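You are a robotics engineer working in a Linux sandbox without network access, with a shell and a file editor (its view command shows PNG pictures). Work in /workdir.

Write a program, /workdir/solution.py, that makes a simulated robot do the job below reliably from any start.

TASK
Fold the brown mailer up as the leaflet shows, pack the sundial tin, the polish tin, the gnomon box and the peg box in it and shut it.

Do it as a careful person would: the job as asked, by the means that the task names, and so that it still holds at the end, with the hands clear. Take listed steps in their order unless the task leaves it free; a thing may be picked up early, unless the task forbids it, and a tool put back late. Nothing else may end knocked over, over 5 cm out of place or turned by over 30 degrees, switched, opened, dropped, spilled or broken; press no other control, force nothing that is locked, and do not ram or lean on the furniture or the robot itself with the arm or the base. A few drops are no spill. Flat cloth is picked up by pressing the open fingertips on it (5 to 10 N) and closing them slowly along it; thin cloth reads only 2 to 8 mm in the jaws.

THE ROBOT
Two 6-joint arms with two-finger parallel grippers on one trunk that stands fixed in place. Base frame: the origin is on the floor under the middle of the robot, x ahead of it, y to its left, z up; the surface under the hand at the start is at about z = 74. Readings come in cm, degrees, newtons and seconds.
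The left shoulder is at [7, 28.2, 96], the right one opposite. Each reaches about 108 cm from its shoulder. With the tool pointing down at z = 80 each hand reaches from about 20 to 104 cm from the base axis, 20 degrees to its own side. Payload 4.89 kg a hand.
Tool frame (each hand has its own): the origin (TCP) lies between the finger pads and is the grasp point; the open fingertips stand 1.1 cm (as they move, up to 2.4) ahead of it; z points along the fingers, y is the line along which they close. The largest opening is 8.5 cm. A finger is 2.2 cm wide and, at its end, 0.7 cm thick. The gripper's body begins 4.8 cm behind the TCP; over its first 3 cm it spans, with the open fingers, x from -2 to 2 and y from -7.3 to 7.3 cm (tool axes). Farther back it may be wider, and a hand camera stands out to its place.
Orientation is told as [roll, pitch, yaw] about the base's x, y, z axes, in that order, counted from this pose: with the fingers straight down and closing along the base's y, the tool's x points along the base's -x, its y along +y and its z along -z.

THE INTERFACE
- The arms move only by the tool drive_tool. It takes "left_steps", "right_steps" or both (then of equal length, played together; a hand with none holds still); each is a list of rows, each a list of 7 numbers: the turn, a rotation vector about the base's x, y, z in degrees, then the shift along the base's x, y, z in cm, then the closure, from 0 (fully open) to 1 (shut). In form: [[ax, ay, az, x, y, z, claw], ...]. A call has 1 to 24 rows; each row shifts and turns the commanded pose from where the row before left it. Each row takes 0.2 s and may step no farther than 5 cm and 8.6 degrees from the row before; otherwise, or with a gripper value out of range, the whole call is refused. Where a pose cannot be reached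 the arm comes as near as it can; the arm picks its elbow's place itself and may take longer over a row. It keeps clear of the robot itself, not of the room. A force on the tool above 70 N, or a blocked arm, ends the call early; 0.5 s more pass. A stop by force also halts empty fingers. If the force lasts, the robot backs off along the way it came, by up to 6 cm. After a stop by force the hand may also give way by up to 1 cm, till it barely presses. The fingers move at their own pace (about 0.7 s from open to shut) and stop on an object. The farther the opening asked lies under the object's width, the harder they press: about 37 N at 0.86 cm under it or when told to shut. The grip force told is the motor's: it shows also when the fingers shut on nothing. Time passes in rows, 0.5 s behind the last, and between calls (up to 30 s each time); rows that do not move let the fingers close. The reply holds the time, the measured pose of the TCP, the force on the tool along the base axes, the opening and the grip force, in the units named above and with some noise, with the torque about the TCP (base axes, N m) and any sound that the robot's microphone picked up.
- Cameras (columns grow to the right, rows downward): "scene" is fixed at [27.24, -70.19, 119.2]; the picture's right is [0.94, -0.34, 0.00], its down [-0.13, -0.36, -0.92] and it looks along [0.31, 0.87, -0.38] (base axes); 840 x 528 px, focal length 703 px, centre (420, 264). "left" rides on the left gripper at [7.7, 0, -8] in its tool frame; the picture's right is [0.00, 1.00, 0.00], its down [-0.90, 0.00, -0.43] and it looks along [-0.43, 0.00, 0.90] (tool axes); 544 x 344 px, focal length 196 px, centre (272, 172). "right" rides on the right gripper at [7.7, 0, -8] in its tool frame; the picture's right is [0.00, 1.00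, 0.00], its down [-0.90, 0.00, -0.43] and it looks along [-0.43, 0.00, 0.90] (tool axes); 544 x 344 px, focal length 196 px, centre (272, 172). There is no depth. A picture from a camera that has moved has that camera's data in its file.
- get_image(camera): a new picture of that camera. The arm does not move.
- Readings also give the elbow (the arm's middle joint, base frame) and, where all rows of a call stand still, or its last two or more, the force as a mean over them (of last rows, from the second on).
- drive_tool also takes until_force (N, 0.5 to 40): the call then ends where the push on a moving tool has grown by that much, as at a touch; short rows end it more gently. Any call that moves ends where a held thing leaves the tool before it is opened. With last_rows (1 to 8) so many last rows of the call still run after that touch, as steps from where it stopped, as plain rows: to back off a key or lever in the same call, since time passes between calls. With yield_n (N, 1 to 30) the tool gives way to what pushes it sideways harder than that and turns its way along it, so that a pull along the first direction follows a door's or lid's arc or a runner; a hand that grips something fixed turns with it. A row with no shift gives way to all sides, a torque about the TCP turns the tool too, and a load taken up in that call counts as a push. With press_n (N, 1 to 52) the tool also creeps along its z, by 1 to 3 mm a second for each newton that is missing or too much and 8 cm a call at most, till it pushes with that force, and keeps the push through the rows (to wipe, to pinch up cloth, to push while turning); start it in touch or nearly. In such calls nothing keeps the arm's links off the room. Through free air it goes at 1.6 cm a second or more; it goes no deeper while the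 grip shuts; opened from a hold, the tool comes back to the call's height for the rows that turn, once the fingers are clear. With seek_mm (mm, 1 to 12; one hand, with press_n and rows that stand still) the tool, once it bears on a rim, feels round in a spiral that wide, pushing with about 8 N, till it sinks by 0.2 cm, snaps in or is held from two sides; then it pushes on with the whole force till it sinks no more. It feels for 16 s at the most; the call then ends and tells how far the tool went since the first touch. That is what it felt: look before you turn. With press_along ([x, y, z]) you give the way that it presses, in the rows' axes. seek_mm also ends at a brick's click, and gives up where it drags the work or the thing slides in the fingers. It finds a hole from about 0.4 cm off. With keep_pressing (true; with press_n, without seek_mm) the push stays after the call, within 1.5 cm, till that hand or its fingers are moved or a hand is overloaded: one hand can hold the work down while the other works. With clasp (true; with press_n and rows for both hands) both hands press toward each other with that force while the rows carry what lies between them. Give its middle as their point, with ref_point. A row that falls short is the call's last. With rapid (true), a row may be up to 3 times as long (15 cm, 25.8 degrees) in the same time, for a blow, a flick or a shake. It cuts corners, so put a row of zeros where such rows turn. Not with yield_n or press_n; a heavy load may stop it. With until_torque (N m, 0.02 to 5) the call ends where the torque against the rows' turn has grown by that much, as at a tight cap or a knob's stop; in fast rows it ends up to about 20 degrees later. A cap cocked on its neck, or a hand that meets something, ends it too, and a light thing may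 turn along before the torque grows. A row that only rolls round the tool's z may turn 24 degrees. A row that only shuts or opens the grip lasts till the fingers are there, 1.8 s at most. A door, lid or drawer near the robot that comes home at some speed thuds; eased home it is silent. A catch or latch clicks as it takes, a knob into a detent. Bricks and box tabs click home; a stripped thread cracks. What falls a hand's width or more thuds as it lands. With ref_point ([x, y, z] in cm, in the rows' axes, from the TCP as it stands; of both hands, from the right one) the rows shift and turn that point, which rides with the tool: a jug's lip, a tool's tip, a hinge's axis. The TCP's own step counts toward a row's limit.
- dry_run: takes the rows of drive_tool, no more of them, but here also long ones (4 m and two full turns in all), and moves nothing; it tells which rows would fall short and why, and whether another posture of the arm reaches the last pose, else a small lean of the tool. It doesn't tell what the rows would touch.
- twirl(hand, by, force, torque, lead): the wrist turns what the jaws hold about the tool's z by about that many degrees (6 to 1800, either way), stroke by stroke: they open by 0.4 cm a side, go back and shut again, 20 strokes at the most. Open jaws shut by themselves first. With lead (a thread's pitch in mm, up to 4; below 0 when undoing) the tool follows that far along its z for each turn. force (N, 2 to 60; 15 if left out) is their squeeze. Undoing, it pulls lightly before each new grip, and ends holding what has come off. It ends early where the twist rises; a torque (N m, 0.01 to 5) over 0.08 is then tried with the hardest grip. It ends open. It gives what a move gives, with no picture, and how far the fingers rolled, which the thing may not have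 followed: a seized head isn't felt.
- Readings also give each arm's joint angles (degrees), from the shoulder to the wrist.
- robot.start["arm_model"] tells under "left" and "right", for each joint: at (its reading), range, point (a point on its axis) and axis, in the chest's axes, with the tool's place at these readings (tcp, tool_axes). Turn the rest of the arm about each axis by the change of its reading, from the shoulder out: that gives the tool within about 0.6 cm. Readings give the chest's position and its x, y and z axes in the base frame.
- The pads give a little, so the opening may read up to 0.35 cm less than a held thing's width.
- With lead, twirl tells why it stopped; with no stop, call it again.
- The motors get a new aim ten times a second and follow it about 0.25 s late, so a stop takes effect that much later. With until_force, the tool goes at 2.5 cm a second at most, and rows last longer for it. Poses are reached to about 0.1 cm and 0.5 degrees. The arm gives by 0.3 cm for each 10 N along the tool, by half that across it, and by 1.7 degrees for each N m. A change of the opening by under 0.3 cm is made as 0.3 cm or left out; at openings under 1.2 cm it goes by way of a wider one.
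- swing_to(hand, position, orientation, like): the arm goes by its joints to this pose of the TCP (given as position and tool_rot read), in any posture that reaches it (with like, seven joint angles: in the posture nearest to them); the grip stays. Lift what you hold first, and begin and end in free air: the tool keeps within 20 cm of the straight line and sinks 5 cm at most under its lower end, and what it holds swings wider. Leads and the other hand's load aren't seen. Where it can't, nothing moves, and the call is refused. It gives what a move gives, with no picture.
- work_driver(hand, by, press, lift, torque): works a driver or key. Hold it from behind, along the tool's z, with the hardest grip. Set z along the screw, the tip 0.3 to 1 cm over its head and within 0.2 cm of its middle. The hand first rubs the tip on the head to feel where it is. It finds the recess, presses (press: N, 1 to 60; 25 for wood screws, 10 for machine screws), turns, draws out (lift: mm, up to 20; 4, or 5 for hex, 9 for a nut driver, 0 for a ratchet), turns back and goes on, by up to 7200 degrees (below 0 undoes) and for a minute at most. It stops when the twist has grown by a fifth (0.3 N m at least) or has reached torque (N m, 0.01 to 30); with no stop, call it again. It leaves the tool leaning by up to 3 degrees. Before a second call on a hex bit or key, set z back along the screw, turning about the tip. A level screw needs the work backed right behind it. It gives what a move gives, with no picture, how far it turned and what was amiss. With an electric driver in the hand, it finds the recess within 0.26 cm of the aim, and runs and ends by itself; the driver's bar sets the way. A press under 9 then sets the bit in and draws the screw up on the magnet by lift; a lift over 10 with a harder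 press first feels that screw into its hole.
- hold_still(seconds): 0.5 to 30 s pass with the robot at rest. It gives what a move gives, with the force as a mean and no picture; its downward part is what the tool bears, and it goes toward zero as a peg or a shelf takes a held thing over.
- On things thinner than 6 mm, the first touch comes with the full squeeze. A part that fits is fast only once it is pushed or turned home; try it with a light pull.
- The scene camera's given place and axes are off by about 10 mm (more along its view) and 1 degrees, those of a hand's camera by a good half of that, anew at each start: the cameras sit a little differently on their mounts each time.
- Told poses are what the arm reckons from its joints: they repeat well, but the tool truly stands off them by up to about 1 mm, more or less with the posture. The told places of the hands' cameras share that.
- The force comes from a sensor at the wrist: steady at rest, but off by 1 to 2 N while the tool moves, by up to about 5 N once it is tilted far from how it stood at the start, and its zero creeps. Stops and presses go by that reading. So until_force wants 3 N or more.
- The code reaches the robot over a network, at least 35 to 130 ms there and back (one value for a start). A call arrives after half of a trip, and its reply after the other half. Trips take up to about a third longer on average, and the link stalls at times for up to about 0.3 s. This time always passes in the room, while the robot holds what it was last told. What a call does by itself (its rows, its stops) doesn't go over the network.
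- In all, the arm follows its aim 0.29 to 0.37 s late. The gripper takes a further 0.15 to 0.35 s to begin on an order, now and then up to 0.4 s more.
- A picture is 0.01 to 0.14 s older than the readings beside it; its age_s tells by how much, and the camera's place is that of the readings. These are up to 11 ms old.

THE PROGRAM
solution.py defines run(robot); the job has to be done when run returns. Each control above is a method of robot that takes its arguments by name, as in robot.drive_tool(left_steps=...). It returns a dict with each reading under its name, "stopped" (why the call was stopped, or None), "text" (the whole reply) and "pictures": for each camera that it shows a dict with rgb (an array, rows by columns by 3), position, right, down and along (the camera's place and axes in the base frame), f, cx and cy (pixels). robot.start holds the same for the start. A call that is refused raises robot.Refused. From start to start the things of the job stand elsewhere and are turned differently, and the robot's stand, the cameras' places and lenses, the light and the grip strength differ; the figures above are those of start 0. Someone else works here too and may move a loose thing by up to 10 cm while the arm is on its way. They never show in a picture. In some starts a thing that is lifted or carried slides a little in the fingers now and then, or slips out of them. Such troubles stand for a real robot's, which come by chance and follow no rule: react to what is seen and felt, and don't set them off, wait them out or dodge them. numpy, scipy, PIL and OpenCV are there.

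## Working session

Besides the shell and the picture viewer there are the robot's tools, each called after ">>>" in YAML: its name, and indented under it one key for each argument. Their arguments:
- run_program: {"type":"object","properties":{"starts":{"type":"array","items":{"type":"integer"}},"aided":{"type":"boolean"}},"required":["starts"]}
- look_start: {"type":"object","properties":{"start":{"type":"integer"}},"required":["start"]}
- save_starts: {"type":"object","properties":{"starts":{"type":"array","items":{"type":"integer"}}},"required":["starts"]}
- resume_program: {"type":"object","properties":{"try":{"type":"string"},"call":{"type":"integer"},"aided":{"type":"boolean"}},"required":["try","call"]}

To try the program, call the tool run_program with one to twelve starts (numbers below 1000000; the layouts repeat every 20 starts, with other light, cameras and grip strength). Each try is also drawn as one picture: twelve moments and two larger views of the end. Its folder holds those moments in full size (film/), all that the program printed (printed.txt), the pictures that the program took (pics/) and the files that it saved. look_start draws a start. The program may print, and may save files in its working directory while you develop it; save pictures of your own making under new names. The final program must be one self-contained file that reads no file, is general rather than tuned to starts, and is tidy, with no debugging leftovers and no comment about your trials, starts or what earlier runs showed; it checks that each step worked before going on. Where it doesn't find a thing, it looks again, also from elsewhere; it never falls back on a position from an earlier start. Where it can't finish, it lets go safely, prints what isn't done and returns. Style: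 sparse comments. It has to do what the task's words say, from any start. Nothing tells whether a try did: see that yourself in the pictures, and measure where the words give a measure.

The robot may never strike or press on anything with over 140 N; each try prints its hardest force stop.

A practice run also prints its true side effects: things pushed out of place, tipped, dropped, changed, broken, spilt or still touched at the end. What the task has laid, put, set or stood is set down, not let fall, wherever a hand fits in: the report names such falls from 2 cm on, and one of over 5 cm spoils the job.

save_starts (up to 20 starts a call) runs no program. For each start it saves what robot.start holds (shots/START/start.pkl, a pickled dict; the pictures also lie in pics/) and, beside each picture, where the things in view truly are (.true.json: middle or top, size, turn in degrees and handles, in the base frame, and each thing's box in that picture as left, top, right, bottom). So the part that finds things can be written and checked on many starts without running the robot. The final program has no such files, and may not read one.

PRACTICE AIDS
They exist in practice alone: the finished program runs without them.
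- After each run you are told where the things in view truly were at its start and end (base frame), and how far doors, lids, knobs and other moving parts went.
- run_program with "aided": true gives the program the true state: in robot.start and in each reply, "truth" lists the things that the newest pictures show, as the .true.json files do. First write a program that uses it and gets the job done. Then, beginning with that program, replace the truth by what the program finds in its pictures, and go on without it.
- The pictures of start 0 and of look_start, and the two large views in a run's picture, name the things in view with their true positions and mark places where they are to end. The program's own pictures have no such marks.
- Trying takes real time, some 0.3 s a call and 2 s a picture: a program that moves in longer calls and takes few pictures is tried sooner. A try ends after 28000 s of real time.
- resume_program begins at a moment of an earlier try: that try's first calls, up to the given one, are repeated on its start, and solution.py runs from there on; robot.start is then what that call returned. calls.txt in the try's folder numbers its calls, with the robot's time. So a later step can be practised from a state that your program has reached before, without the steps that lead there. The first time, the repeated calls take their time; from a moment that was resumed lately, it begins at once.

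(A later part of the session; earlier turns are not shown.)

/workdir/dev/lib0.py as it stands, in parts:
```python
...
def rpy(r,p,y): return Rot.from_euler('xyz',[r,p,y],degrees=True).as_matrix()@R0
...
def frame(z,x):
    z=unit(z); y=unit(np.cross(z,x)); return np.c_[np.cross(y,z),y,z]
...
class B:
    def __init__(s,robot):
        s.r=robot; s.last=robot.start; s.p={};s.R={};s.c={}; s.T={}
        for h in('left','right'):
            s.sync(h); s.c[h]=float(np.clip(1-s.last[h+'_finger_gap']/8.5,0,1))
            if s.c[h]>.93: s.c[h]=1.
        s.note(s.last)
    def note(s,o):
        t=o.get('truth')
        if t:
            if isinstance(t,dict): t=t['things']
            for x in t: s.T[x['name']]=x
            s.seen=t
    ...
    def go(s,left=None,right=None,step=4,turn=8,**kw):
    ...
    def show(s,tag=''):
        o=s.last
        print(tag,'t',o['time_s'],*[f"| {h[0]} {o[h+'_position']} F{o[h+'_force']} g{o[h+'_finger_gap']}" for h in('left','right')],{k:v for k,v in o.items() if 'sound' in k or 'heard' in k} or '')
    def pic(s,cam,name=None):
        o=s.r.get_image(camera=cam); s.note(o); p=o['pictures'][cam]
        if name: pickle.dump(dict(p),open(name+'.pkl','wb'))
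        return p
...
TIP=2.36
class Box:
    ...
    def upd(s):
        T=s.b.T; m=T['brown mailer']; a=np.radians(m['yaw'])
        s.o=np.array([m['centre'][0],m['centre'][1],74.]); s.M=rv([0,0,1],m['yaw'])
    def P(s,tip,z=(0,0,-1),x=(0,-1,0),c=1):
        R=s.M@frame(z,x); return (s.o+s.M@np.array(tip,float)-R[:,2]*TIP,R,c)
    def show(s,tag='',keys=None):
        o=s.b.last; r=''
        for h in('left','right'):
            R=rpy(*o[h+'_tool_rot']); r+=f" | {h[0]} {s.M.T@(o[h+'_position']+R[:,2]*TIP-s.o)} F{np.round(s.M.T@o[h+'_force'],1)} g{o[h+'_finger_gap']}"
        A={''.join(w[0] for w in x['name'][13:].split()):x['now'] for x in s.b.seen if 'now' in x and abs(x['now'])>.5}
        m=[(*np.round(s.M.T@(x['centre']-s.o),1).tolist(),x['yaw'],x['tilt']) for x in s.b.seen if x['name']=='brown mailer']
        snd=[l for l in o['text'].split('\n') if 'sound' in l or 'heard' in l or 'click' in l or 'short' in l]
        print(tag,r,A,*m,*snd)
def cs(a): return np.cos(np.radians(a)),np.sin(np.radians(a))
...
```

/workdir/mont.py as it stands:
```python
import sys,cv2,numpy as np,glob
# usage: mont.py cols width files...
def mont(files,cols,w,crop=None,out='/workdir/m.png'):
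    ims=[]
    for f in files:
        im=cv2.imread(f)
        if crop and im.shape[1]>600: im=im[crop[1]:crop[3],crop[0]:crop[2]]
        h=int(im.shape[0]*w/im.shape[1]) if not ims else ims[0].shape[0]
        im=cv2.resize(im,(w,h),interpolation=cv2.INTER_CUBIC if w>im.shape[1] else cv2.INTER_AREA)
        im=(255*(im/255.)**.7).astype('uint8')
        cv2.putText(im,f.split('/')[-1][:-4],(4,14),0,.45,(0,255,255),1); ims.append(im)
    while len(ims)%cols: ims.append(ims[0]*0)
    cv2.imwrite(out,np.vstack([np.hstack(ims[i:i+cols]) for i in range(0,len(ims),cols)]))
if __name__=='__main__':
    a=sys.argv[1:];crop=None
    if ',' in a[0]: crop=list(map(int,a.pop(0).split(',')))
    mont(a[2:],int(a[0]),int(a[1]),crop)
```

```bash
cd /workdir; cat $(./L)/log.txt | sed 's/ g0.0//g; s/  */ /g'
```

```text
 | l [-2.98 3.07 0.78] F[-0.1 -4.7 16.7] | r [ -3.95 -13.38 0.06] F[0.3 0.1 0.2] {} (0.0, 0.0, 0.1, -89.0, 0)
-12.70 | l [-2.98 3.11 0.8 ] F[-0.8 -4.2 16.9] | r [ -3.96 -12.77 0.06] F[ 0.3 -3.3 0.6] {} (0.0, 0.1, 0.1, -89.0, 0)
-12.60 | l [-2.98 3.15 0.78] F[-0.5 -3. 16.5] | r [ -3.95 -12.74 0.05] F[-1.1 -3.7 -0.8] {} (0.0, 0.1, 0.1, -89.0, 0)
-12.50 | l [-2.98 3.19 0.78] F[-0.6 -2. 16.1] | r [ -3.93 -12.69 0.05] F[-0.5 -4. 0. ] {} (0.0, 0.1, 0.1, -89.0, 0)
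-12.40 | l [-2.99 3.2 0.76] F[-0.6 -1.4 15.6] | r [ -3.93 -12.66 0.05] F[-0.3 -6. 0.1] {} (0.0, 0.2, 0.1, -89.0, 0)
2 | l [-2.99 3.2 0.76] F[-0.4 -1.4 16. ] | r [ -3.94 -12.66 0.19] F[-0.7 -5.4 -1.5] {'fw': 1.3} (0.0, 0.2, 0.1, -89.0, 0)
5 | l [-2.99 3.2 0.76] F[-0.6 -1.4 15.6] | r [ -3.96 -12.64 0.42] F[-0.4 -5.4 -1.9] {'fw': 3.6} (0.0, 0.2, 0.1, -89.0, 0)
10 | l [-2.99 3.23 0.76] F[-0.2 -0.7 15.4] | r [ -3.93 -12.33 0.97] F[ 0.8 0.3 -0.7] {'fw': 0.7} (0.0, 0.2, 0.1, -89.0, 0)
20 | l [-2.99 3.23 0.76] F[-0.7 -0.8 15.8] | r [ -3.96 -12.13 1.85] F[ 0.6 1.2 -0.4] {'fw': 0.7} (0.0, 0.2, 0.1, -89.0, 0)
30 | l [-2.99 3.23 0.76] F[-0.9 -0.8 15.4] | r [ -3.9 -11.69 2.75] F[-0.2 0.1 -0.8] {'fw': 0.7} (0.0, 0.2, 0.1, -89.0, 0)
40 | l [-2.99 3.23 0.76] F[-0.8 -1.1 16. ] | r [ -3.87 -11.16 3.3 ] F[-0.1 -0.3 -0.8] {'fw': 0.7} (0.0, 0.2, 0.1, -89.0, 0)
50 | l [-2.99 3.23 0.76] F[-0.5 -0.8 15.8] | r [ -3.9 -10.48 3.56] F[ 0.2 -0.8 -0.2] {'fw': 0.7} (0.0, 0.2, 0.1, -89.0, 0)
60 | l [-2.99 3.23 0.76] F[-0.7 -0.7 15.6] | r [-3.9 -9.72 3.72] F[-0. -0.1 -0.6] {'fw': 0.7} (0.0, 0.2, 0.1, -89.0, 0)
-9 | l [-2.99 3.23 0.76] F[-0.8 -1.1 15.8] | r [-3.89 -9.01 3.55] F[-0.2 0. -0.6] {'fw': 0.7} (0.0, 0.2, 0.1, -89.0, 0)
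-8 | l [-2.99 3.23 0.76] F[-0.6 -1.1 15.8] | r [-3.88 -8.01 3.49] F[-0.1 0.5 -0.4] {'fw': 0.7} (0.0, 0.2, 0.1, -89.0, 0)
-7 | l [-2.99 3.23 0.76] F[-0.6 -1. 15.8] | r [-3.89 -7.03 3.55] F[-0.1 0.5 -0.5] {'fw': 0.7} (0.0, 0.2, 0.1, -89.0, 0)
-6 | l [-2.99 3.23 0.76] F[-0.6 -1.1 16. ] | r [-3.9 -6.04 3.48] F[-0.1 -0.4 -0.3] {'fw': 0.7} (0.0, 0.2, 0.1, -89.0, 0)
-7 | l [-2.99 3.23 0.76] F[-0.8 -0.8 15.9] | r [-3.93 -7.04 3.47] F[ 0.1 -0.1 -0.5] {'fw': 0.7} (0.0, 0.2, 0.1, -89.0, 0)
-8 | l [-2.99 3.23 0.76] F[-0.8 -0.7 15.5] | r [-3.89 -7.99 3.45] F[-0.4 0.6 -0.7] {'fw': 0.7} (0.0, 0.2, 0.1, -89.0, 0)
-9 | l [-2.99 3.23 0.76] F[-0.9 -1.1 15.7] | r [-3.9 -8.98 3.49] F[-0.3 0.6 0.1] {'fw': 0.7} (0.0, 0.2, 0.1, -89.0, 0)
-10 | l [-2.99 3.23 0.76] F[-0.5 -1. 15.8] | r [-3.87 -9.99 3.45] F[-0.2 1. -0.2] {'fw': 0.7} (0.0, 0.2, 0.1, -89.0, 0)
-11 | l [-2.99 3.23 0.76] F[-0.8 -0.8 15.5] | r [ -3.9 -11.01 3.47] F[-0.5 0.5 -0.4] {'fw': 0.7} (0.0, 0.2, 0.1, -89.0, 0)
-13 | l [-2.99 3.23 0.76] F[-0.6 -0.9 15.4] | r [ -3.92 -13.02 3.46] F[-0.3 -0.1 -1. ] {'fw': 0.7} (0.0, 0.2, 0.1, -89.0, 0)
wait | l [-2.99 3.23 0.76] F[-0.6 -1. 15.7] | r [ -3.91 -13.02 3.45] F[-0.8 0.3 -0.9] {'fw': 0.7} (0.0, 0.2, 0.1, -89.0, 0)
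wait | l [-2.99 3.23 0.76] F[-0.4 -1. 15.6] | r [ -3.91 -13.02 3.45] F[-0.5 0.5 -1.3] {'fw': 0.7} (0.0, 0.2, 0.1, -89.0, 0)
```

```bash
cd /workdir/dev; python3 - <<'E'
s=open('lib0.py').read()
s=s.replace("def show(s,tag='',keys=None):","def show(s,tag='',hs=('left','right')):").replace("""        for h in('left','right'):
            R=rpy(*o""","""        for h in hs:
            R=rpy(*o""")
open('lib0.py','w').write(s)
E
cat > t2.py <<'E'
def run(robot):
    b=B(robot); X=Box(b); P=X.P
    zl=(np.sin(.5),0,-np.cos(.5)); zr=(-np.sin(.5),0,-np.cos(.5)); xl=(-1,0,0); xr=(1,0,0)
    b.go(left=P((-5,3,12),zl,xl),right=P((7,3,12),zr,xr))
    b.go(left=P((-5,3,1.5),zl,xl),right=P((7,3,1.5),zr,xr))
    b.go(left=P((-5,3,.6),zl,xl),right=P((7,3,.6),zr,xr),step=.15); X.show()
    b.go(left=P((-5,-2,.6),zl,xl),right=P((7,-2,.6),zr,xr),step=1); X.show()
    b.go(left=P((-5,-8,.6),zl,xl),right=P((7,-8,.6),zr,xr),step=1); X.show()
    b.go(left=P((-5,-8,.2),zl,xl),right=P((7,-8,12),zr,xr)); X.show(); X.upd()
    z=(0,.5,-.866); x=(0,-1,0); n=np.array([0,.866,.5]); x0=4
    def at(a):
        c,s=cs(a); H=np.array([x0,-5.89,.15]); u=np.array([0,-c,s]); w=np.array([0,-s,-c])
        q=H+5.8*u+.15*w+1.5*np.array(z) if a<60 else H+4.3*u+.15*w
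        return P(q-1.1*n,z,x)
    p,R,c=at(0)
    b.go(right=[(p+[-2,0,12],R,1),(p+[-2,0,0],R,1)]); X.show('zero',['right'])
    for a in (0,3,6,10,15,20,30,25,20,15,10,30,45,60,50,40,30,60,75,90,80,70,60,50,40,60,90,105,120,110,100,90,80,70,90,120,135,120,110,100,90,80,70):
        b.go(right=at(a),step=.5); X.show(a,['right'])
    b.pic('scene')
    for i in range(2):
        b.last=robot.hold_still(seconds=10); b.note(b.last); X.show('wait')
E
cat lib0.py t2.py > ../solution.py; cat > /workdir/G <<'E'
#!/bin/bash
cat $(/workdir/L)/log.txt | sed 's/ g0.0//g; s/  */ /g; s/\[ /[/g' | tr -d "'"
E
chmod +x /workdir/G
```

```text
(no output)
```

>>> run_program:
  starts: [18]
  aided: true

```text
start 18: the program ran to its end; ended at 88 s after 53 calls; force stops 0; side effects: order box is still touched; picture: runs/007_start18/film.png
truly, at the start (base frame, cm): brown mailer middle [55.9, -6.7, 74.1], turned -89.0 degrees; sundial tin middle [54.3, -35.0, 74.9], turned -158.0 degrees; brown mailer inside top [56.3, -6.7, 74.3], turned -89.0 degrees; polish tin middle [67.1, -25.7, 74.9], turned 157.0 degrees; gnomon box middle [55.2, 33.8, 74.8], turned 89.0 degrees; peg box middle [59.8, 22.7, 74.8], turned -44.0 degrees; brown mailer right wall top middle [56.1, -22.2, 74.1], turned to 0.0 degrees (shut 90.0, open 0.0); brown mailer right outer wall middle [56.1, -19.0, 74.1], turned to -0.0 degrees (shut 90.0, open 0.0); brown mailer right front ear middle [47.4, -18.4, 74.1], turned to -0.0 degrees (shut 90.0, open 0.0); brown mailer right inner wall middle [56.1, -25.4, 74.1], turned to 0.0 degrees (shut 90.0, open 0.0); brown mailer right back ear middle [64.7, -18.2, 74.1], turned to 0.0 degrees (shut 90.0, open 0.0); brown mailer front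 wall middle [47.1, -6.8, 74.1], turned to 0.0 degrees (shut 90.0, open 0.0); brown mailer left inner wall middle [55.7, 11.9, 74.1], turned to 0.0 degrees (shut 90.0, open 0.0); brown mailer back wall middle [64.7, -6.6, 74.1], turned to -0.0 degrees (shut 90.0, open 0.0); brown mailer left wall top middle [55.7, 8.8, 74.1], turned to 0.0 degrees (shut 90.0, open 0.0); brown mailer left back ear middle [64.4, 5.0, 74.1], turned to 0.0 degrees (shut 90.0, open 0.0)
truly, at the end (base frame, cm): brown mailer middle [47.4, -7.1, 74.1], turned -81.0 degrees; sundial tin middle [54.3, -35.0, 74.9], turned -158.0 degrees; polish tin middle [67.1, -25.7, 74.9], turned 157.0 degrees; gnomon box middle [55.2, 33.8, 74.8], turned 89.0 degrees; peg box middle [59.8, 22.7, 74.8], turned -44.0 degrees; brown mailer front wall middle [39.9, -8.2, 76.5], turned to 54.2 degrees (shut 90.0, open 0.0); brown mailer left outer wall middle [45.6, 5.0, 74.2], turned to 0.1 degrees (shut 90.0, open 0.0); brown mailer left back ear middle [54.2, 5.7, 74.2], turned to 0.0 degrees (shut 90.0, open 0.0); brown mailer left wall top middle [45.1, 8.2, 74.2], turned to -0.0 degrees (shut 90.0, open 0.0); brown mailer back wall middle [56.1, -5.8, 74.1], turned to 0.0 degrees (shut 90.0, open 0.0); brown mailer left front ear middle [38.2, 3.3, 76.4], turned to 0.0 degrees (shut 90.0, open 0.0); brown mailer right front ear middle [41.7, -19.7, 76.4], turned to 0.0 degrees (shut 90.0, open 0.0); brown mailer left inner wall middle [44.6, 11.4, 74.2], turned to -0.0 degrees (shut 90.0, open 0.0); brown mailer right outer wall middle [49.2, -19.2, 74.2], turned to 0.0 degrees (shut 90.0, open 0.0); brown mailer left lid wing middle [63.2, 5.7, 74.2], turned to 0.0 degrees (shut 90.0, open 0.0);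 brown mailer lid middle [64.6, -4.5, 74.1], turned to -0.0 degrees (shut 90.0, open 0.0)
truly, parts that move: brown mailer right wall top turns from 90 (shut) to 0 (open) degrees: 0 at the start, 0 to 0 on the way, -0 at the end; brown mailer right outer wall turns from 90 (shut) to 0 (open) degrees: -0 at the start, -0 to 0.1 on the way, 0 at the end; brown mailer right front ear turns from 90 (shut) to 0 (open) degrees: -0 at the start, -0 to -0 on the way, 0 at the end; brown mailer right inner wall turns from 90 (shut) to 0 (open) degrees: 0 at the start, 0 to 0 on the way, -0 at the end; brown mailer right back ear turns from 90 (shut) to 0 (open) degrees: 0 at the start, 0 to 0 on the way, 0 at the end; brown mailer front wall turns from 90 (shut) to 0 (open) degrees: 0 at the start, 0 to 109.4 on the way, 54.2 at the end; brown mailer left inner wall turns from 90 (shut) to 0 (open) degrees: 0 at the start, 0 to 0 on the way, -0 at the end; brown mailer back wall turns from 90 (shut) to 0 (open) degrees: -0 at the start, -0 to 1 on the way, 0 at the end
```

```bash
cd /workdir; ./G
```

```text
 | l [-5.04 2.96 0.81] F[0.7 -2.3 7. ] | r [6.96 2.95 0.79] F[-0.6 -1.8 5.4] {} (0.0, 0.0, 0.1, -89.0, 0)
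 | l [-5.13 -1.86 0.82] F[-1.5 0. 7.3] | r [6.99 -1.85 0.81] F[-0.1 1.1 6.7] {} (0.0, -4.4, 0.1, -90.0, 0)
 | l [-5.14 -7.87 0.8 ] F[-0.7 1. 5.2] | r [6.99 -7.88 0.79] F[1. 1.6 8. ] {} (-0.1, -9.8, 0.1, -90.0, 0)
 | l [-5.12 -7.9 0.77] F[-2. -1.6 13.4] | r [6.92 -8.18 12. ] F[-1.6 -1.9 1. ] {} (-0.1, -9.9, 0.1, -90.0, 0)
zero | r [3.88 -14.05 -1.92] F[0.6 0.4 -1.1] {} (0.0, 0.0, 0.1, -90.0, 0)
0 | r [3.87 -11.98 -1.89] F[0.8 0.5 -1.3] {} (0.0, 0.0, 0.1, -90.0, 0)
3 | r [3.87 -11.99 -1.66] F[0.7 -0. -1.4] {fw: 1.1} (0.0, 0.0, 0.1, -90.0, 0)
6 | r [3.85 -12.03 -1.38] F[0.8 0.1 -2.5] {fw: 3.3} (0.0, 0.0, 0.1, -90.0, 0)
10 | r [3.93 -11.95 -1.02] F[1.9 -1.1 -3.4] {fw: 6.8} (0.1, 0.1, 0.1, -90.0, 0)
15 | r [3.88 -11.9 -0.51] F[1.7 -1.6 -3.8] {fw: 10.4} (0.1, 0.1, 0.2, -89.0, 0)
20 | r [3.94 -11.77 0. ] F[2.2 -1.9 -4.6] {fw: 13.2} (0.1, 0.2, 0.2, -89.0, 0)
30 | r [4. -11.44 0.9 ] F[3.4 -4.8 -4.3] {fw: 20.6, bw: 1.0} (0.2, 0.3, 0.2, -89.0, 1)
25 | r [3.91 -11.54 0.5 ] F[1.3 -1.6 -3.5] {fw: 19.5} (0.1, 0.3, 0.2, -89.0, 0)
20 | r [3.85 -11.71 0. ] F[1. -0.9 -1.1] {fw: 13.8} (0.2, 0.3, 0.1, -89.0, 0)
15 | r [3.89 -11.84 -0.42] F[0.4 0.1 -0.9] {fw: 8.8} (0.2, 0.3, 0.1, -89.0, 0)
10 | r [3.87 -12.01 -0.95] F[0.1 0.5 -0.7] {fw: 6.9} (0.2, 0.3, 0.1, -89.0, 0)
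30 | r [3.97 -11.43 0.8 ] F[3. -3.2 -3.6] {fw: 20.7} (0.2, 0.4, 0.2, -88.0, 0)
45 | r [4.02 -10.59 2.09] F[1.8 -3. -3.4] {fw: 36.1} (0.2, 0.5, 0.2, -88.0, 0)
60 | r [3.96 -9.35 3.09] F[1.4 -3.4 -3.1] {fw: 51.1} (0.2, 0.6, 0.2, -87.0, 0)
50 | r [3.93 -10.1 2.55] F[0.8 -0.1 -1.1] {fw: 42.1} (0.2, 0.6, 0.1, -87.0, 0)
40 | r [3.92 -10.75 1.83] F[0.5 -0.2 -0.6] {fw: 32.1} (0.2, 0.6, 0.1, -87.0, 0)
30 | r [3.86 -11.32 1. ] F[0.4 0.4 -0.6] {fw: 22.8} (0.2, 0.6, 0.1, -87.0, 0)
60 | r [3.9 -9.29 3.07] F[1.7 -1.9 -3.6] {fw: 51.4} (0.2, 0.6, 0.2, -86.0, 0)
75 | r [3.93 -8.29 3.59] F[2.5 -4.1 -1.6] {fw: 61.6} (0.3, 0.7, 0.1, -86.0, 0)
90 | r [3.91 -7.23 3.79] F[2.2 -3.8 -1. ] {fw: 71.3} (0.2, 1.0, 0.1, -84.0, 0)
80 | r [3.89 -7.89 3.66] F[2. -0.9 -2.9] {fw: 63.5} (0.2, 1.0, 0.1, -84.0, 0)
70 | r [3.9 -8.56 3.47] F[0.1 -0.2 -1.9] {fw: 55.8} (0.2, 1.0, 0.1, -84.0, 0)
60 | r [3.88 -9.21 3.18] F[0.9 0.8 -1.9] {fw: 48.8} (0.2, 1.0, 0.1, -84.0, 0)
50 | r [3.88 -10.04 2.53] F[-0.1 0.7 -1.5] {fw: 38.2} (0.2, 1.0, 0.1, -84.0, 0)
40 | r [3.85 -10.68 1.79] F[0.6 0.9 -0.9] {fw: 33.7} (0.2, 1.0, 0.1, -84.0, 0)
60 | r [3.87 -9.23 3.21] F[-0. -1.2 -2.3] {fw: 49.0} (0.2, 1.0, 0.1, -84.0, 0)
90 | r [3.93 -7.17 3.82] F[0.9 -3.5 -1. ] {fw: 70.7} (0.3, 1.1, 0.1, -84.0, 0)
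105 | r [3.95 -6.08 3.73] F[2.1 -3.6 -0.8] {fw: 80.1} (0.3, 1.3, 0.1, -82.0, 0)
120 | r [3.84 -5.03 3.43] F[0.6 -3.9 2.3] {fw: 94.3} (0.3, 1.3, 0.1, -82.0, 0)
110 | r [3.93 -5.64 3.61] F[0.8 -1.2 -2.2] {fw: 84.8} (0.3, 1.4, 0.1, -82.0, 0)
100 | r [3.89 -6.38 3.74] F[1.5 -0.1 -2.3] {fw: 75.5} (0.3, 1.4, 0.1, -82.0, 0)
90 | r [3.91 -7.1 3.79] F[-0.1 0.2 -2.4] {fw: 67.4} (0.3, 1.4, 0.1, -82.0, 0)
80 | r [3.91 -7.74 3.79] F[0.7 0.7 -2.3] {fw: 60.6} (0.3, 1.4, 0.1, -82.0, 0)
70 | r [3.83 -8.53 3.54] F[0.5 0.9 -1.3] {fw: 52.8} (0.3, 1.3, 0.1, -82.0, 0)
90 | r [3.86 -7.16 3.78] F[-0.5 -0.9 -1.5] {fw: 67.1} (0.3, 1.3, 0.1, -82.0, 0)
120 | r [3.87 -5.03 3.38] F[0.5 -3.3 0.5] {fw: 93.5} (0.3, 1.4, 0.1, -82.0, 0)
135 | r [3.89 -4.12 2.74] F[-0.7 -3.1 2.4] {fw: 109.4} (0.3, 1.4, 0.1, -82.0, 0)
120 | r [3.91 -4.97 3.28] F[0.9 -1.5 -2.5] {fw: 94.3} (0.3, 1.4, 0.1, -81.0, 0)
110 | r [3.91 -5.58 3.55] F[1. -0.7 -1.8] {fw: 84.9} (0.3, 1.4, 0.1, -81.0, 0)
100 | r [3.87 -6.44 3.75] F[0.2 0.4 -2.1] {fw: 74.7} (0.3, 1.4, 0.1, -81.0, 0)
90 | r [3.84 -7.07 3.81] F[0.1 0.2 -0.7] {fw: 67.6} (0.3, 1.4, 0.1, -81.0, 0)
80 | r [3.88 -7.82 3.7 ] F[-0.3 1. -0.7] {fw: 59.3} (0.3, 1.4, 0.1, -81.0, 0)
70 | r [3.87 -8.59 3.53] F[0.3 1.1 -0.7] {fw: 54.2} (0.3, 1.4, 0.1, -81.0, 0)
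wait | l [-5.05 2.06 0.76] F[-0.1 2. 13.5] | r [3.87 -8.58 3.54] F[0.5 0.9 -1. ] {fw: 54.2} (0.3, 1.4, 0.1, -81.0, 0)
wait | l [-5.05 2.05 0.76] F[0. 1.8 13.2] | r [3.87 -8.58 3.54] F[0.8 0.9 -0.9] {fw: 54.2} (0.3, 1.4, 0.1, -81.0, 0)
```

```bash
cd /workdir/dev; cat > t2.py <<'E'
def run(robot):
    b=B(robot); X=Box(b); P=X.P
    z=(0,.5,-.866); x=(0,-1,0); n=np.array([0,.866,.5]); x0=-2.5
    def at(a):
        c,s=cs(a); H=np.array([x0,-5.89,.15]); u=np.array([0,-c,s]); w=np.array([0,-s,-c])
        q=H+4.3*u+.15*w
        if a>150: return P(H+2.6*u+.15*w+1.1*n,z,x)
        return P(q-1.1*n,z,x)
    for a in (70,90,110,'w',70,40,70,110,'w',70,40,70,110,130,110,70,50,70,110,130,140,150,130,110,70,50,70,110,130,150,160,170,180,150,130,110,80,60):
        if a=='w': b.last=robot.hold_still(seconds=20); b.note(b.last)
        else: b.go(right=at(a),step=.5)
        X.show(a,['right'])
    b.pic('scene')
E
cat lib0.py t2.py > ../solution.py
```

```text
(no output)
```

>>> resume_program:
  try: "007_start18"
  call: 53
  aided: true

```text
start 18: the program ran to its end; ended at 181 s after 39 calls; force stops 0; side effects: order box is still touched; order box front is still touched; picture: runs/008_start18/film.png
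truly, at the start (base frame, cm): brown mailer middle [55.9, -6.7, 74.1], turned -89.0 degrees; sundial tin middle [54.3, -35.0, 74.9], turned -158.0 degrees; brown mailer inside top [56.3, -6.7, 74.3], turned -89.0 degrees; polish tin middle [67.1, -25.7, 74.9], turned 157.0 degrees; gnomon box middle [55.2, 33.8, 74.8], turned 89.0 degrees; peg box middle [59.8, 22.7, 74.8], turned -44.0 degrees; brown mailer right wall top middle [56.1, -22.2, 74.1], turned to 0.0 degrees (shut 90.0, open 0.0); brown mailer right outer wall middle [56.1, -19.0, 74.1], turned to -0.0 degrees (shut 90.0, open 0.0); brown mailer right front ear middle [47.4, -18.4, 74.1], turned to -0.0 degrees (shut 90.0, open 0.0); brown mailer right inner wall middle [56.1, -25.4, 74.1], turned to 0.0 degrees (shut 90.0, open 0.0); brown mailer right back ear middle [64.7, -18.2, 74.1], turned to 0.0 degrees (shut 90.0, open 0.0); brown mailer front wall middle [47.1, -6.8, 74.1], turned to 0.0 degrees (shut 90.0, open 0.0); brown mailer left inner wall middle [55.7, 11.9, 74.1], turned to 0.0 degrees (shut 90.0, open 0.0); brown mailer back wall middle [64.7, -6.6, 74.1], turned to -0.0 degrees (shut 90.0, open 0.0); brown mailer left wall top middle [55.7, 8.8, 74.1], turned to 0.0 degrees (shut 90.0, open 0.0); brown mailer left back ear middle [64.4, 5.0, 74.1], turned to 0.0 degrees (shut 90.0, open 0.0)
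truly, at the end (base frame, cm): brown mailer middle [47.7, -6.0, 74.1], turned -87.0 degrees; sundial tin middle [54.3, -35.0, 74.9], turned -158.0 degrees; brown mailer inside top [48.1, -6.0, 74.3], turned -87.0 degrees; polish tin middle [67.1, -25.7, 74.9], turned 157.0 degrees; gnomon box middle [55.2, 33.8, 74.8], turned 89.0 degrees; peg box middle [59.8, 22.7, 74.8], turned -44.0 degrees; brown mailer front wall middle [44.0, -6.3, 76.1], turned to 138.2 degrees (shut 90.0, open 0.0); brown mailer left outer wall middle [47.0, 6.2, 74.2], turned to 0.0 degrees (shut 90.0, open 0.0); brown mailer left front ear middle [42.6, 5.1, 76.7], turned to -19.7 degrees (shut 90.0, open 0.0); brown mailer back wall middle [56.5, -5.5, 74.2], turned to 0.0 degrees (shut 90.0, open 0.0); brown mailer left wall top middle [46.8, 9.4, 74.2], turned to -0.0 degrees (shut 90.0, open 0.0); brown mailer left back ear middle [55.7, 6.1, 74.2], turned to 0.0 degrees (shut 90.0, open 0.0); brown mailer left inner wall middle [46.6, 12.6, 74.2], turned to -0.0 degrees (shut 90.0, open 0.0); brown mailer right front ear middle [44.0, -17.7, 76.7], turned to -19.7 degrees (shut 90.0, open 0.0); brown mailer right outer wall middle [48.5, -18.3, 74.2], turned to 0.2 degrees (shut 90.0, open 0.0); brown mailer left lid wing middle [64.6, 5.4, 74.2], turned to 0.0 degrees (shut 90.0, open 0.0)
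truly, parts that move: brown mailer right wall top turns from 90 (shut) to 0 (open) degrees: 0 at the start, 0 to 0 on the way, -0 at the end; brown mailer right outer wall turns from 90 (shut) to 0 (open) degrees: -0 at the start, -0 to 0.2 on the way, 0.2 at the end; brown mailer right front ear turns from 90 (shut) to 0 (open) degrees: -0 at the start, -43.5 to -0 on the way, -19.7 at the end; brown mailer right inner wall turns from 90 (shut) to 0 (open) degrees: 0 at the start, 0 to 0 on the way, -0 at the end; brown mailer right back ear turns from 90 (shut) to 0 (open) degrees: 0 at the start, 0 to 0 on the way, 0 at the end; brown mailer front wall turns from 90 (shut) to 0 (open) degrees: 0 at the start, 0 to 151.1 on the way, 138.2 at the end; brown mailer left inner wall turns from 90 (shut) to 0 (open) degrees: 0 at the start, 0 to 0 on the way, -0 at the end; brown mailer back wall turns from 90 (shut) to 0 (open) degrees: -0 at the start, -0 to 1 on the way, 0 at the end
```

```bash
cd /workdir; ./G
```

```text
70 | r [-2.19 -8.8 3.99] F[11.3 -10.1 13.5] {fw: 64.8} (-0.8, -0.2, 0.1, -89.0, 0)
90 | r [-2.11 -7.17 4.44] F[12.3 -6.9 16.4] {fw: 84.3} (-0.9, -0.2, 0.1, -89.0, 0)
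110 | r [-2.27 -5.61 4.12] F[0.1 -3.3 6.6] {fw: 107.9} (-1.0, -0.1, 0.1, -90.0, 0)
w | r [-2.46 -5.63 3.67] F[1. -2. 0.4] {fw: 109.6} (-0.9, -0.2, 0.1, -90.0, 0)
70 | r [-2.46 -8.47 3.48] F[0.1 0.3 -0.9] {fw: 71.7} (-0.9, -0.2, 0.1, -90.0, 0)
40 | r [-2.45 -10.28 2.08] F[0.7 0.4 -1.7] {fw: 64.2} (-0.9, -0.2, 0.1, -90.0, 0)
70 | r [-2.47 -8.5 3.45] F[0.8 -0.7 -1.8] {fw: 70.8} (-0.9, -0.2, 0.1, -90.0, 0)
110 | r [-2.54 -5.69 3.53] F[0.6 -2.4 -1.4] {fw: 109.3} (-0.9, -0.2, 0.1, -90.0, 0)
w | r [-2.51 -5.65 3.52] F[0.4 -2.2 -0.8] {fw: 109.5} (-0.9, -0.2, 0.1, -90.0, 0)
70 | r [-2.48 -8.49 3.51] F[-0.6 -0.3 -1. ] {fw: 71.4} (-0.9, -0.2, 0.1, -90.0, 0)
40 | r [-2.46 -10.25 2.13] F[0.3 1. -0.9] {fw: 64.2} (-0.9, -0.2, 0.1, -90.0, 0)
70 | r [-2.41 -8.48 3.42] F[0.1 -0.5 -2.6] {fw: 70.5} (-0.9, -0.2, 0.1, -90.0, 0)
110 | r [-2.48 -5.66 3.59] F[0.5 -3.4 -1.7] {fw: 109.3} (-0.9, -0.2, 0.1, -90.0, 0)
130 | r [-2.44 -4.52 3.11] F[2.7 -9.3 6.4] {fw: 123.8} (-1.0, -0.0, 0.1, -89.0, 0)
110 | r [-2.52 -5.57 3.6 ] F[0.6 -0.6 -0.9] {fw: 108.2} (-0.9, -0.1, 0.1, -89.0, 0)
70 | r [-2.48 -8.44 3.44] F[1. 1.1 -0.8] {fw: 70.4} (-0.9, -0.1, 0.1, -89.0, 0)
50 | r [-2.44 -9.71 2.74] F[0.5 1. -0.3] {fw: 68.6} (-0.9, -0.1, 0.1, -89.0, 0)
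70 | r [-2.46 -8.49 3.4 ] F[0.7 -0.8 -1.7] {fw: 69.3} (-0.9, -0.1, 0.1, -89.0, 0)
110 | r [-2.54 -5.66 3.55] F[0.9 -2. -1.5] {fw: 108.2} (-0.9, -0.1, 0.1, -89.0, 0)
130 | r [-2.42 -4.48 3.11] F[2.8 -9.3 4.1] {fw: 123.7} (-1.0, 0.1, 0.1, -88.0, 0)
140 | r [-2.41 -3.94 2.82] F[3.5 -10.4 10.8] {fw: 130.5} (-1.0, 0.2, 0.1, -88.0, 0)
150 | r [-2.4 -3.39 2.28] F[5.1 -5.8 11.2] {fw: 141.1, lfe: -11.2, rfe: -11.2} (-1.0, 0.2, 0.1, -87.0, 0)
130 | r [-2.5 -4.27 2.88] F[0.6 1.3 -1. ] {fw: 138.5, lfe: -9.1, rfe: -9.1} (-1.0, 0.2, 0.1, -87.0, 0)
110 | r [-2.51 -5.57 3.55] F[0.4 0.7 -1.3] {fw: 138.5, lfe: -9.0, rfe: -9.0} (-1.0, 0.2, 0.1, -87.0, 0)
70 | r [-2.48 -8.49 3.5 ] F[0.6 0.5 -1.5] {fw: 138.5, lfe: -9.0, rfe: -9.0} (-1.0, 0.2, 0.1, -87.0, 0)
50 | r [-2.49 -9.74 2.69] F[0.4 0.7 -0.7] {fw: 138.5, lfe: -8.9, rfe: -8.9} (-1.0, 0.2, 0.1, -87.0, 0)
70 | r [-2.46 -8.51 3.49] F[0.1 1.6 -1.6] {fw: 138.5, lfe: -8.9, rfe: -8.9} (-1.0, 0.2, 0.1, -87.0, 0)
110 | r [-2.51 -5.52 3.59] F[0.4 0.3 -0.5] {fw: 138.5, lfe: -8.9, rfe: -8.9} (-1.0, 0.2, 0.1, -87.0, 0)
130 | r [-2.49 -4.29 2.89] F[0.8 0.4 -1.2] {fw: 138.5, lfe: -8.9, rfe: -8.9} (-1.0, 0.2, 0.1, -87.0, 0)
150 | r [-2.46 -3.52 2.07] F[2.3 -7.1 7. ] {fw: 142.1, lfe: -14.6, rfe: -14.6} (-1.0, 0.2, 0.1, -87.0, 0)
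160 | r [-2.44 -3.06 1.9 ] F[2.8 -12.2 7.6] {fw: 145.5, lfe: -23.7, rfe: -23.7} (-1.0, 0.5, 0.1, -86.0, 0)
170 | r [-2.43 -2.9 1.75] F[5.5 -13.8 13.9] {fw: 148.5, lfe: -32.1, rfe: -32.1} (-1.0, 0.5, 0.1, -86.0, 0)
180 | r [-2.42 -2.83 1.62] F[6.5 -14.4 23. ] {fw: 151.1, lfe: -43.5, rfe: -43.5} (-1.0, 0.5, 0.1, -86.0, 0)
150 | r [-2.49 -3.25 1.93] F[0.9 0.2 1.9] {fw: 144.1, lfe: -26.9, rfe: -26.9} (-1.0, 0.5, 0.1, -86.0, 0)
130 | r [-2.5 -4.22 2.9 ] F[0.2 0.6 -1.2] {fw: 138.2, lfe: -19.7, rfe: -19.7} (-1.0, 0.5, 0.1, -87.0, 0)
110 | r [-2.52 -5.56 3.59] F[0.2 0.7 -1.6] {fw: 138.2, lfe: -19.7, rfe: -19.7} (-1.0, 0.5, 0.1, -87.0, 0)
80 | r [-2.49 -7.79 3.68] F[0.9 0.7 -0.9] {fw: 138.2, lfe: -19.7, rfe: -19.7} (-1.0, 0.5, 0.1, -87.0, 0)
60 | r [-2.51 -9.15 3.14] F[0.5 0.1 -1.1] {fw: 138.3, lfe: -19.7, rfe: -19.7} (-1.0, 0.5, 0.1, -87.0, 0)
```

```bash
cd /workdir/dev
cat >> lib0.py <<'E'
def tipl(g):
    return TIP-5.715*(np.cos(np.arcsin(.04))-np.cos(np.arcsin((g/2-.6)/5.715)))
def claw(g): return 1-g/8.53
def G(s,pt,z,x,g,dy=0,dx=0):
    "point (dx,dy) of the tip plane at pt"
    R=s.M@frame(z,x); return (s.o+s.M@np.array(pt,float)-R@[dx,dy,tipl(g)],R,claw(g))
Box.G=G
E
cat > t2.py <<'E'
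def run(robot):
    b=B(robot); X=Box(b); P=X.P; G=X.G
    c,s=cs(20); zl=(s,0,-c); xl=(-1,0,0); xr=(1,0,0); x0=3; dn=(0,0,-1)
    b.go(left=G((-5,0,12),zl,xl,6),right=G((8,-15,12),dn,(0,-1,0),8.5))
    for g in (8.5,6,4,2,1):
        b.go(right=[G((8,-15,.8),dn,(0,-1,0),g)]*6); b.go(right=G((8,-15,-.3),dn,(0,-1,0),g),step=.1); X.show(f'{g} {tipl(g):.2f}',['right'])
    c,s=cs(8); z=(0,s,-c); g=6
    sg=-np.sign(frame(z,xr)[1,1])
    b.go(right=[G((8,-15,3),dn,(0,-1,0),g),G((x0,-12.3,2),z,xr,g,sg*g/2)])
    b.go(left=G((-5,0,1.2),zl,xl,6),right=G((x0,-12.3,.7),z,xr,g,sg*g/2))
    b.go(left=G((-5,0,-.2),zl,xl,6),right=G((x0,-12.3,.05),z,xr,g,sg*g/2),step=.12); X.show()
    for y in np.arange(-11.6,-11.,.1):
        b.go(right=G((x0,y,.05),z,xr,g,sg*g/2)); X.show(f'{y:.2f}')
        if (X.M.T@b.last['right_force'])[1]<-6: break
    r=-y-5.89
    for a in (2,5,10,15,20,30,40,50,60):
        c,s=cs(a)
        b.go(right=G((x0,-5.89-r*c,.05+r*s-(a>35)*(a-35)*.04),z,xr,g,sg*g/2),step=.3); X.show(a)
    b.pic('scene')
E
cat lib0.py t2.py > ../solution.py
```

```text
(no output)
```

>>> run_program:
  starts: [18]
  aided: true

```text
start 18: the program ran to its end; ended at 50 s after 30 calls; force stops 0; side effects: order box is still touched; picture: runs/009_start18/film.png
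truly, at the start (base frame, cm): brown mailer middle [55.9, -6.7, 74.1], turned -89.0 degrees; sundial tin middle [54.3, -35.0, 74.9], turned -158.0 degrees; brown mailer inside top [56.3, -6.7, 74.3], turned -89.0 degrees; polish tin middle [67.1, -25.7, 74.9], turned 157.0 degrees; gnomon box middle [55.2, 33.8, 74.8], turned 89.0 degrees; peg box middle [59.8, 22.7, 74.8], turned -44.0 degrees; brown mailer right wall top middle [56.1, -22.2, 74.1], turned to 0.0 degrees (shut 90.0, open 0.0); brown mailer right outer wall middle [56.1, -19.0, 74.1], turned to -0.0 degrees (shut 90.0, open 0.0); brown mailer right front ear middle [47.4, -18.4, 74.1], turned to -0.0 degrees (shut 90.0, open 0.0); brown mailer right inner wall middle [56.1, -25.4, 74.1], turned to 0.0 degrees (shut 90.0, open 0.0); brown mailer right back ear middle [64.7, -18.2, 74.1], turned to 0.0 degrees (shut 90.0, open 0.0); brown mailer front wall middle [47.1, -6.8, 74.1], turned to 0.0 degrees (shut 90.0, open 0.0); brown mailer left inner wall middle [55.7, 11.9, 74.1], turned to 0.0 degrees (shut 90.0, open 0.0); brown mailer back wall middle [64.7, -6.6, 74.1], turned to -0.0 degrees (shut 90.0, open 0.0); brown mailer left wall top middle [55.7, 8.8, 74.1], turned to 0.0 degrees (shut 90.0, open 0.0); brown mailer left back ear middle [64.4, 5.0, 74.1], turned to 0.0 degrees (shut 90.0, open 0.0)
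truly, at the end (base frame, cm): brown mailer middle [55.9, -6.7, 74.1], turned -89.0 degrees; sundial tin middle [54.3, -35.0, 74.9], turned -158.0 degrees; brown mailer inside top [56.3, -6.7, 74.3], turned -89.0 degrees; polish tin middle [67.1, -25.7, 74.9], turned 157.0 degrees; gnomon box middle [55.2, 33.8, 74.8], turned 89.0 degrees; peg box middle [59.8, 22.7, 74.8], turned -44.0 degrees; brown mailer left outer wall middle [55.7, 5.5, 74.1], turned to 0.0 degrees (shut 90.0, open 0.0); brown mailer front wall middle [47.1, -6.8, 74.1], turned to 0.0 degrees (shut 90.0, open 0.0); brown mailer left wall top middle [55.7, 8.8, 74.1], turned to -0.0 degrees (shut 90.0, open 0.0); brown mailer back wall middle [64.7, -6.6, 74.1], turned to 0.0 degrees (shut 90.0, open 0.0); brown mailer right front ear middle [47.4, -18.4, 74.2], turned to 0.0 degrees (shut 90.0, open 0.0); brown mailer left front ear middle [47.1, 4.8, 74.2], turned to 0.0 degrees (shut 90.0, open 0.0); brown mailer left back ear middle [64.4, 5.0, 74.1], turned to 0.0 degrees (shut 90.0, open 0.0); brown mailer right outer wall middle [56.1, -19.0, 74.1], turned to -0.0 degrees (shut 90.0, open 0.0); brown mailer left inner wall middle [55.7, 12.0, 74.2], turned to -0.0 degrees (shut 90.0, open 0.0); brown mailer right wall top middle [56.1, -22.2, 74.1], turned to -0.0 degrees (shut 90.0, open 0.0)
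truly, parts that move: brown mailer right wall top turns from 90 (shut) to 0 (open) degrees: 0 at the start, 0 to 0 on the way, -0 at the end; brown mailer right outer wall turns from 90 (shut) to 0 (open) degrees: -0 at the start, -0 to -0 on the way, -0 at the end; brown mailer right front ear turns from 90 (shut) to 0 (open) degrees: -0 at the start, -0 to -0 on the way, 0 at the end; brown mailer right inner wall turns from 90 (shut) to 0 (open) degrees: 0 at the start, 0 to 0 on the way, 0 at the end; brown mailer right back ear turns from 90 (shut) to 0 (open) degrees: 0 at the start, 0 to 0 on the way, 0 at the end; brown mailer front wall turns from 90 (shut) to 0 (open) degrees: 0 at the start, 0 to 0 on the way, 0 at the end; brown mailer left inner wall turns from 90 (shut) to 0 (open) degrees: 0 at the start, 0 to 0 on the way, -0 at the end; brown mailer back wall turns from 90 (shut) to 0 (open) degrees: -0 at the start, -0 to -0 on the way, 0 at the end
```

```bash
cd /workdir; ./G
```

```text
8.5 1.05 | r [7.99 -15.04 -1.32] F[0.5 -0.6 5.1] g8.56 {} (0.0, 0.0, 0.1, -89.0, 0)
6 1.84 | r [8.02 -15.09 -0.53] F[-0. -0.6 5.4] g6.04 {} (0.0, 0.0, 0.1, -89.0, 0)
4 2.19 | r [7.97 -15.04 -0.17] F[0.9 -0.8 8.2] g4.03 {} (0.0, 0.0, 0.1, -89.0, 0)
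2 2.35 | r [7.98 -15.03 0. ] F[1.2 -1.6 8.2] g2.01 {} (0.0, 0.0, 0.1, -89.0, 0)
1 2.36 | r [7.97 -15.04 0.02] F[0.6 -1.9 8.1] g0.99 {} (0.0, 0.0, 0.1, -89.0, 0)
 | l [-4.76 -0.01 0.13] F[1.3 -3.8 20.7] g6.17 | r [3.06 -9.46 0.07] F[0. 0.3 -0.7] g5.95 {} (0.0, 0.0, 0.1, -89.0, 0)
-11.60 | l [-4.76 -0.01 0.13] F[1.4 -3.6 21. ] g6.17 | r [3.08 -8.67 0.1 ] F[-0.1 0.1 0.5] g5.95 {} (0.0, 0.0, 0.1, -89.0, 0)
-11.50 | l [-4.77 -0.01 0.13] F[1.3 -3.5 20.6] g6.17 | r [3.07 -8.64 0.12] F[1.4 -0.5 2.8] g5.95 {} (0.0, 0.0, 0.1, -89.0, 0)
-11.40 | l [-4.77 -0.01 0.13] F[1.2 -3.5 20.6] g6.17 | r [3.06 -8.61 0.15] F[-0.8 -1.2 3.1] g6.01 {} (0.0, 0.0, 0.1, -89.0, 0)
-11.30 | l [-4.77 -0.01 0.13] F[1.4 -3.5 20.6] g6.17 | r [3.07 -8.47 0.18] F[0.5 -1.9 3. ] g6.01 {} (0.0, 0.0, 0.1, -89.0, 0)
-11.20 | l [-4.77 -0.01 0.13] F[1.4 -3.4 20.6] g6.17 | r [3.08 -8.35 0.18] F[0.2 -1.3 3.4] g6.01 {} (0.0, 0.0, 0.1, -89.0, 0)
-11.10 | l [-4.77 -0.01 0.13] F[1.4 -3.3 20.5] g6.17 | r [3.08 -8.32 0.16] F[-0.9 -2.1 4.9] g6.01 {} (0.0, 0.0, 0.1, -89.0, 0)
2 | l [-4.77 -0.01 0.13] F[1.4 -3.6 20.7] g6.17 | r [3.11 -8.2 0.25] F[-0.3 -0.7 1.8] g5.95 {} (0.0, 0.0, 0.1, -89.0, 0)
5 | l [-4.77 -0.01 0.13] F[1.3 -3.5 21. ] g6.17 | r [3.1 -8.17 0.49] F[-0. -0.1 -0.9] g5.95 {} (0.0, 0.0, 0.1, -89.0, 0)
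10 | l [-4.77 -0.01 0.13] F[1.3 -3.3 20.6] g6.17 | r [3.11 -8.06 0.98] F[0.1 0.3 -0.6] g5.95 {} (0.0, 0.0, 0.1, -89.0, 0)
15 | l [-4.77 -0.01 0.13] F[1.1 -3.4 20.9] g6.17 | r [3.12 -7.98 1.4 ] F[0.1 0.5 -1.3] g5.95 {} (0.0, 0.0, 0.1, -89.0, 0)
20 | l [-4.77 -0.01 0.13] F[1.3 -3.5 20.7] g6.17 | r [3.12 -7.86 1.82] F[-0.4 0. -0.7] g5.95 {} (0.0, 0.0, 0.1, -89.0, 0)
30 | l [-4.77 0. 0.13] F[1.3 -3.3 20.4] g6.17 | r [3.1 -7.5 2.69] F[-0.4 0.3 -0.3] g5.95 {} (0.0, 0.0, 0.1, -89.0, 0)
40 | l [-4.77 0. 0.13] F[1.5 -3.2 20.5] g6.17 | r [3.1 -6.91 3.2 ] F[0.4 1.2 -0.9] g5.95 {} (0.0, 0.0, 0.1, -89.0, 0)
50 | l [-4.77 0. 0.13] F[1.4 -3.5 20.8] g6.17 | r [3.09 -6.36 3.5 ] F[-0.4 0.2 -0.6] g5.95 {} (0.0, 0.0, 0.1, -89.0, 0)
60 | l [-4.77 0. 0.13] F[1.4 -3.3 20.8] g6.17 | r [3.11 -5.58 3.56] F[0.4 -0.5 -0.8] g5.95 {} (0.0, 0.0, 0.1, -89.0, 0)
```

```bash
cd /workdir; python3 -c "
import cv2,glob,numpy as np
f=sorted(glob.glob('runs/004_start18/pics/*right.png'))
a=cv2.imread(f[-2])[190:344,200:345];b=cv2.imread(f[-1])[190:344,110:255]
im=cv2.resize(np.hstack([a,b]),None,fx=4,fy=4,interpolation=cv2.INTER_CUBIC);cv2.imwrite('m.png',(255*(im/255)**.5).astype('uint8'))"
```

```text
(no output)
```

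View /workdir/m.png

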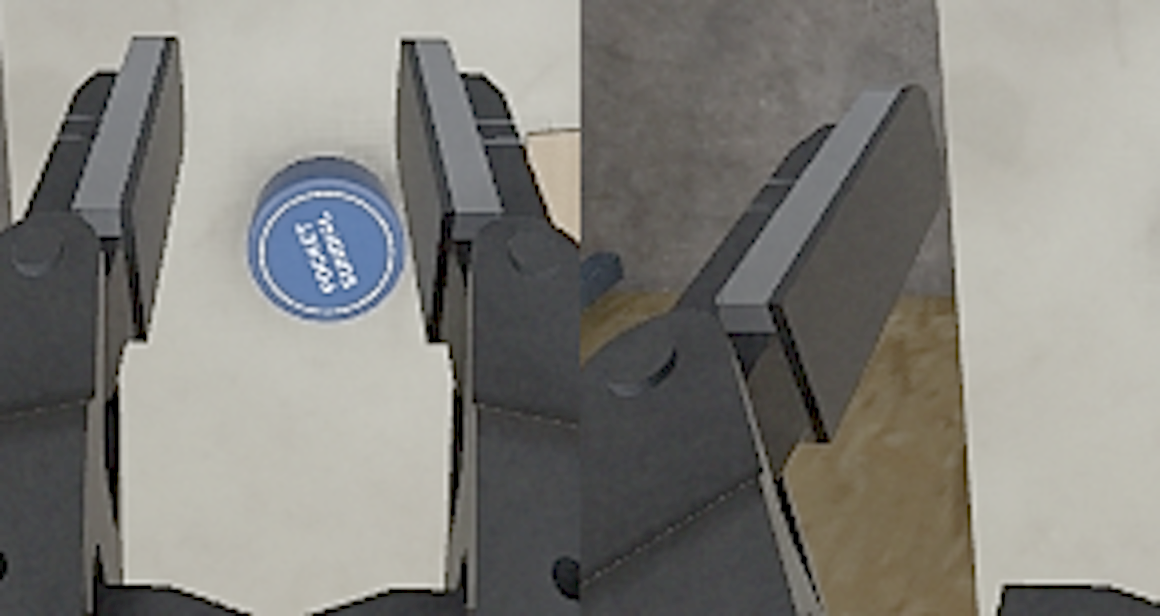

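```bash
cd /workdir/dev; cat > t2.py <<'E'
def run(robot):
    b=B(robot); X=Box(b); P=X.P; G=X.G
    c,s=cs(20); zl=(s,0,-c); xl=(-1,0,0); xr=(1,0,0); x0=3; dn=(0,0,-1)
    c,s=cs(5); z=(0,s,-c); g=6
    sg=-np.sign(frame(z,xr)[1,1])
    b.go(left=G((-5,0,12),zl,xl,6),right=G((x0,-12.3,12),z,xr,g,sg*g/2))
    b.go(left=G((-5,0,1.2),zl,xl,6),right=G((x0,-12.3,.7),z,xr,g,sg*g/2))
    b.go(left=G((-5,0,-.2),zl,xl,6),right=G((x0,-12.3,-.07),z,xr,g,sg*g/2),step=.12); X.show()
    for y in np.arange(-11.7,-11.,.1):
        b.go(right=G((x0,y,-.07),z,xr,g,sg*g/2)); X.show(f'{y:.2f}')
        if (X.M.T@b.last['right_force'])[1]<-8: break
    r=-y-5.89
    for a in (2,5,10,15,20,30,40,50,60):
        c,s=cs(a)
        b.go(right=G((x0,-5.89-r*c,.0+r*s-(a>35)*(a-35)*.04),z,xr,g,sg*g/2),step=.3); X.show(a)
E
cat lib0.py t2.py > ../solution.py
```

```text
(no output)
```

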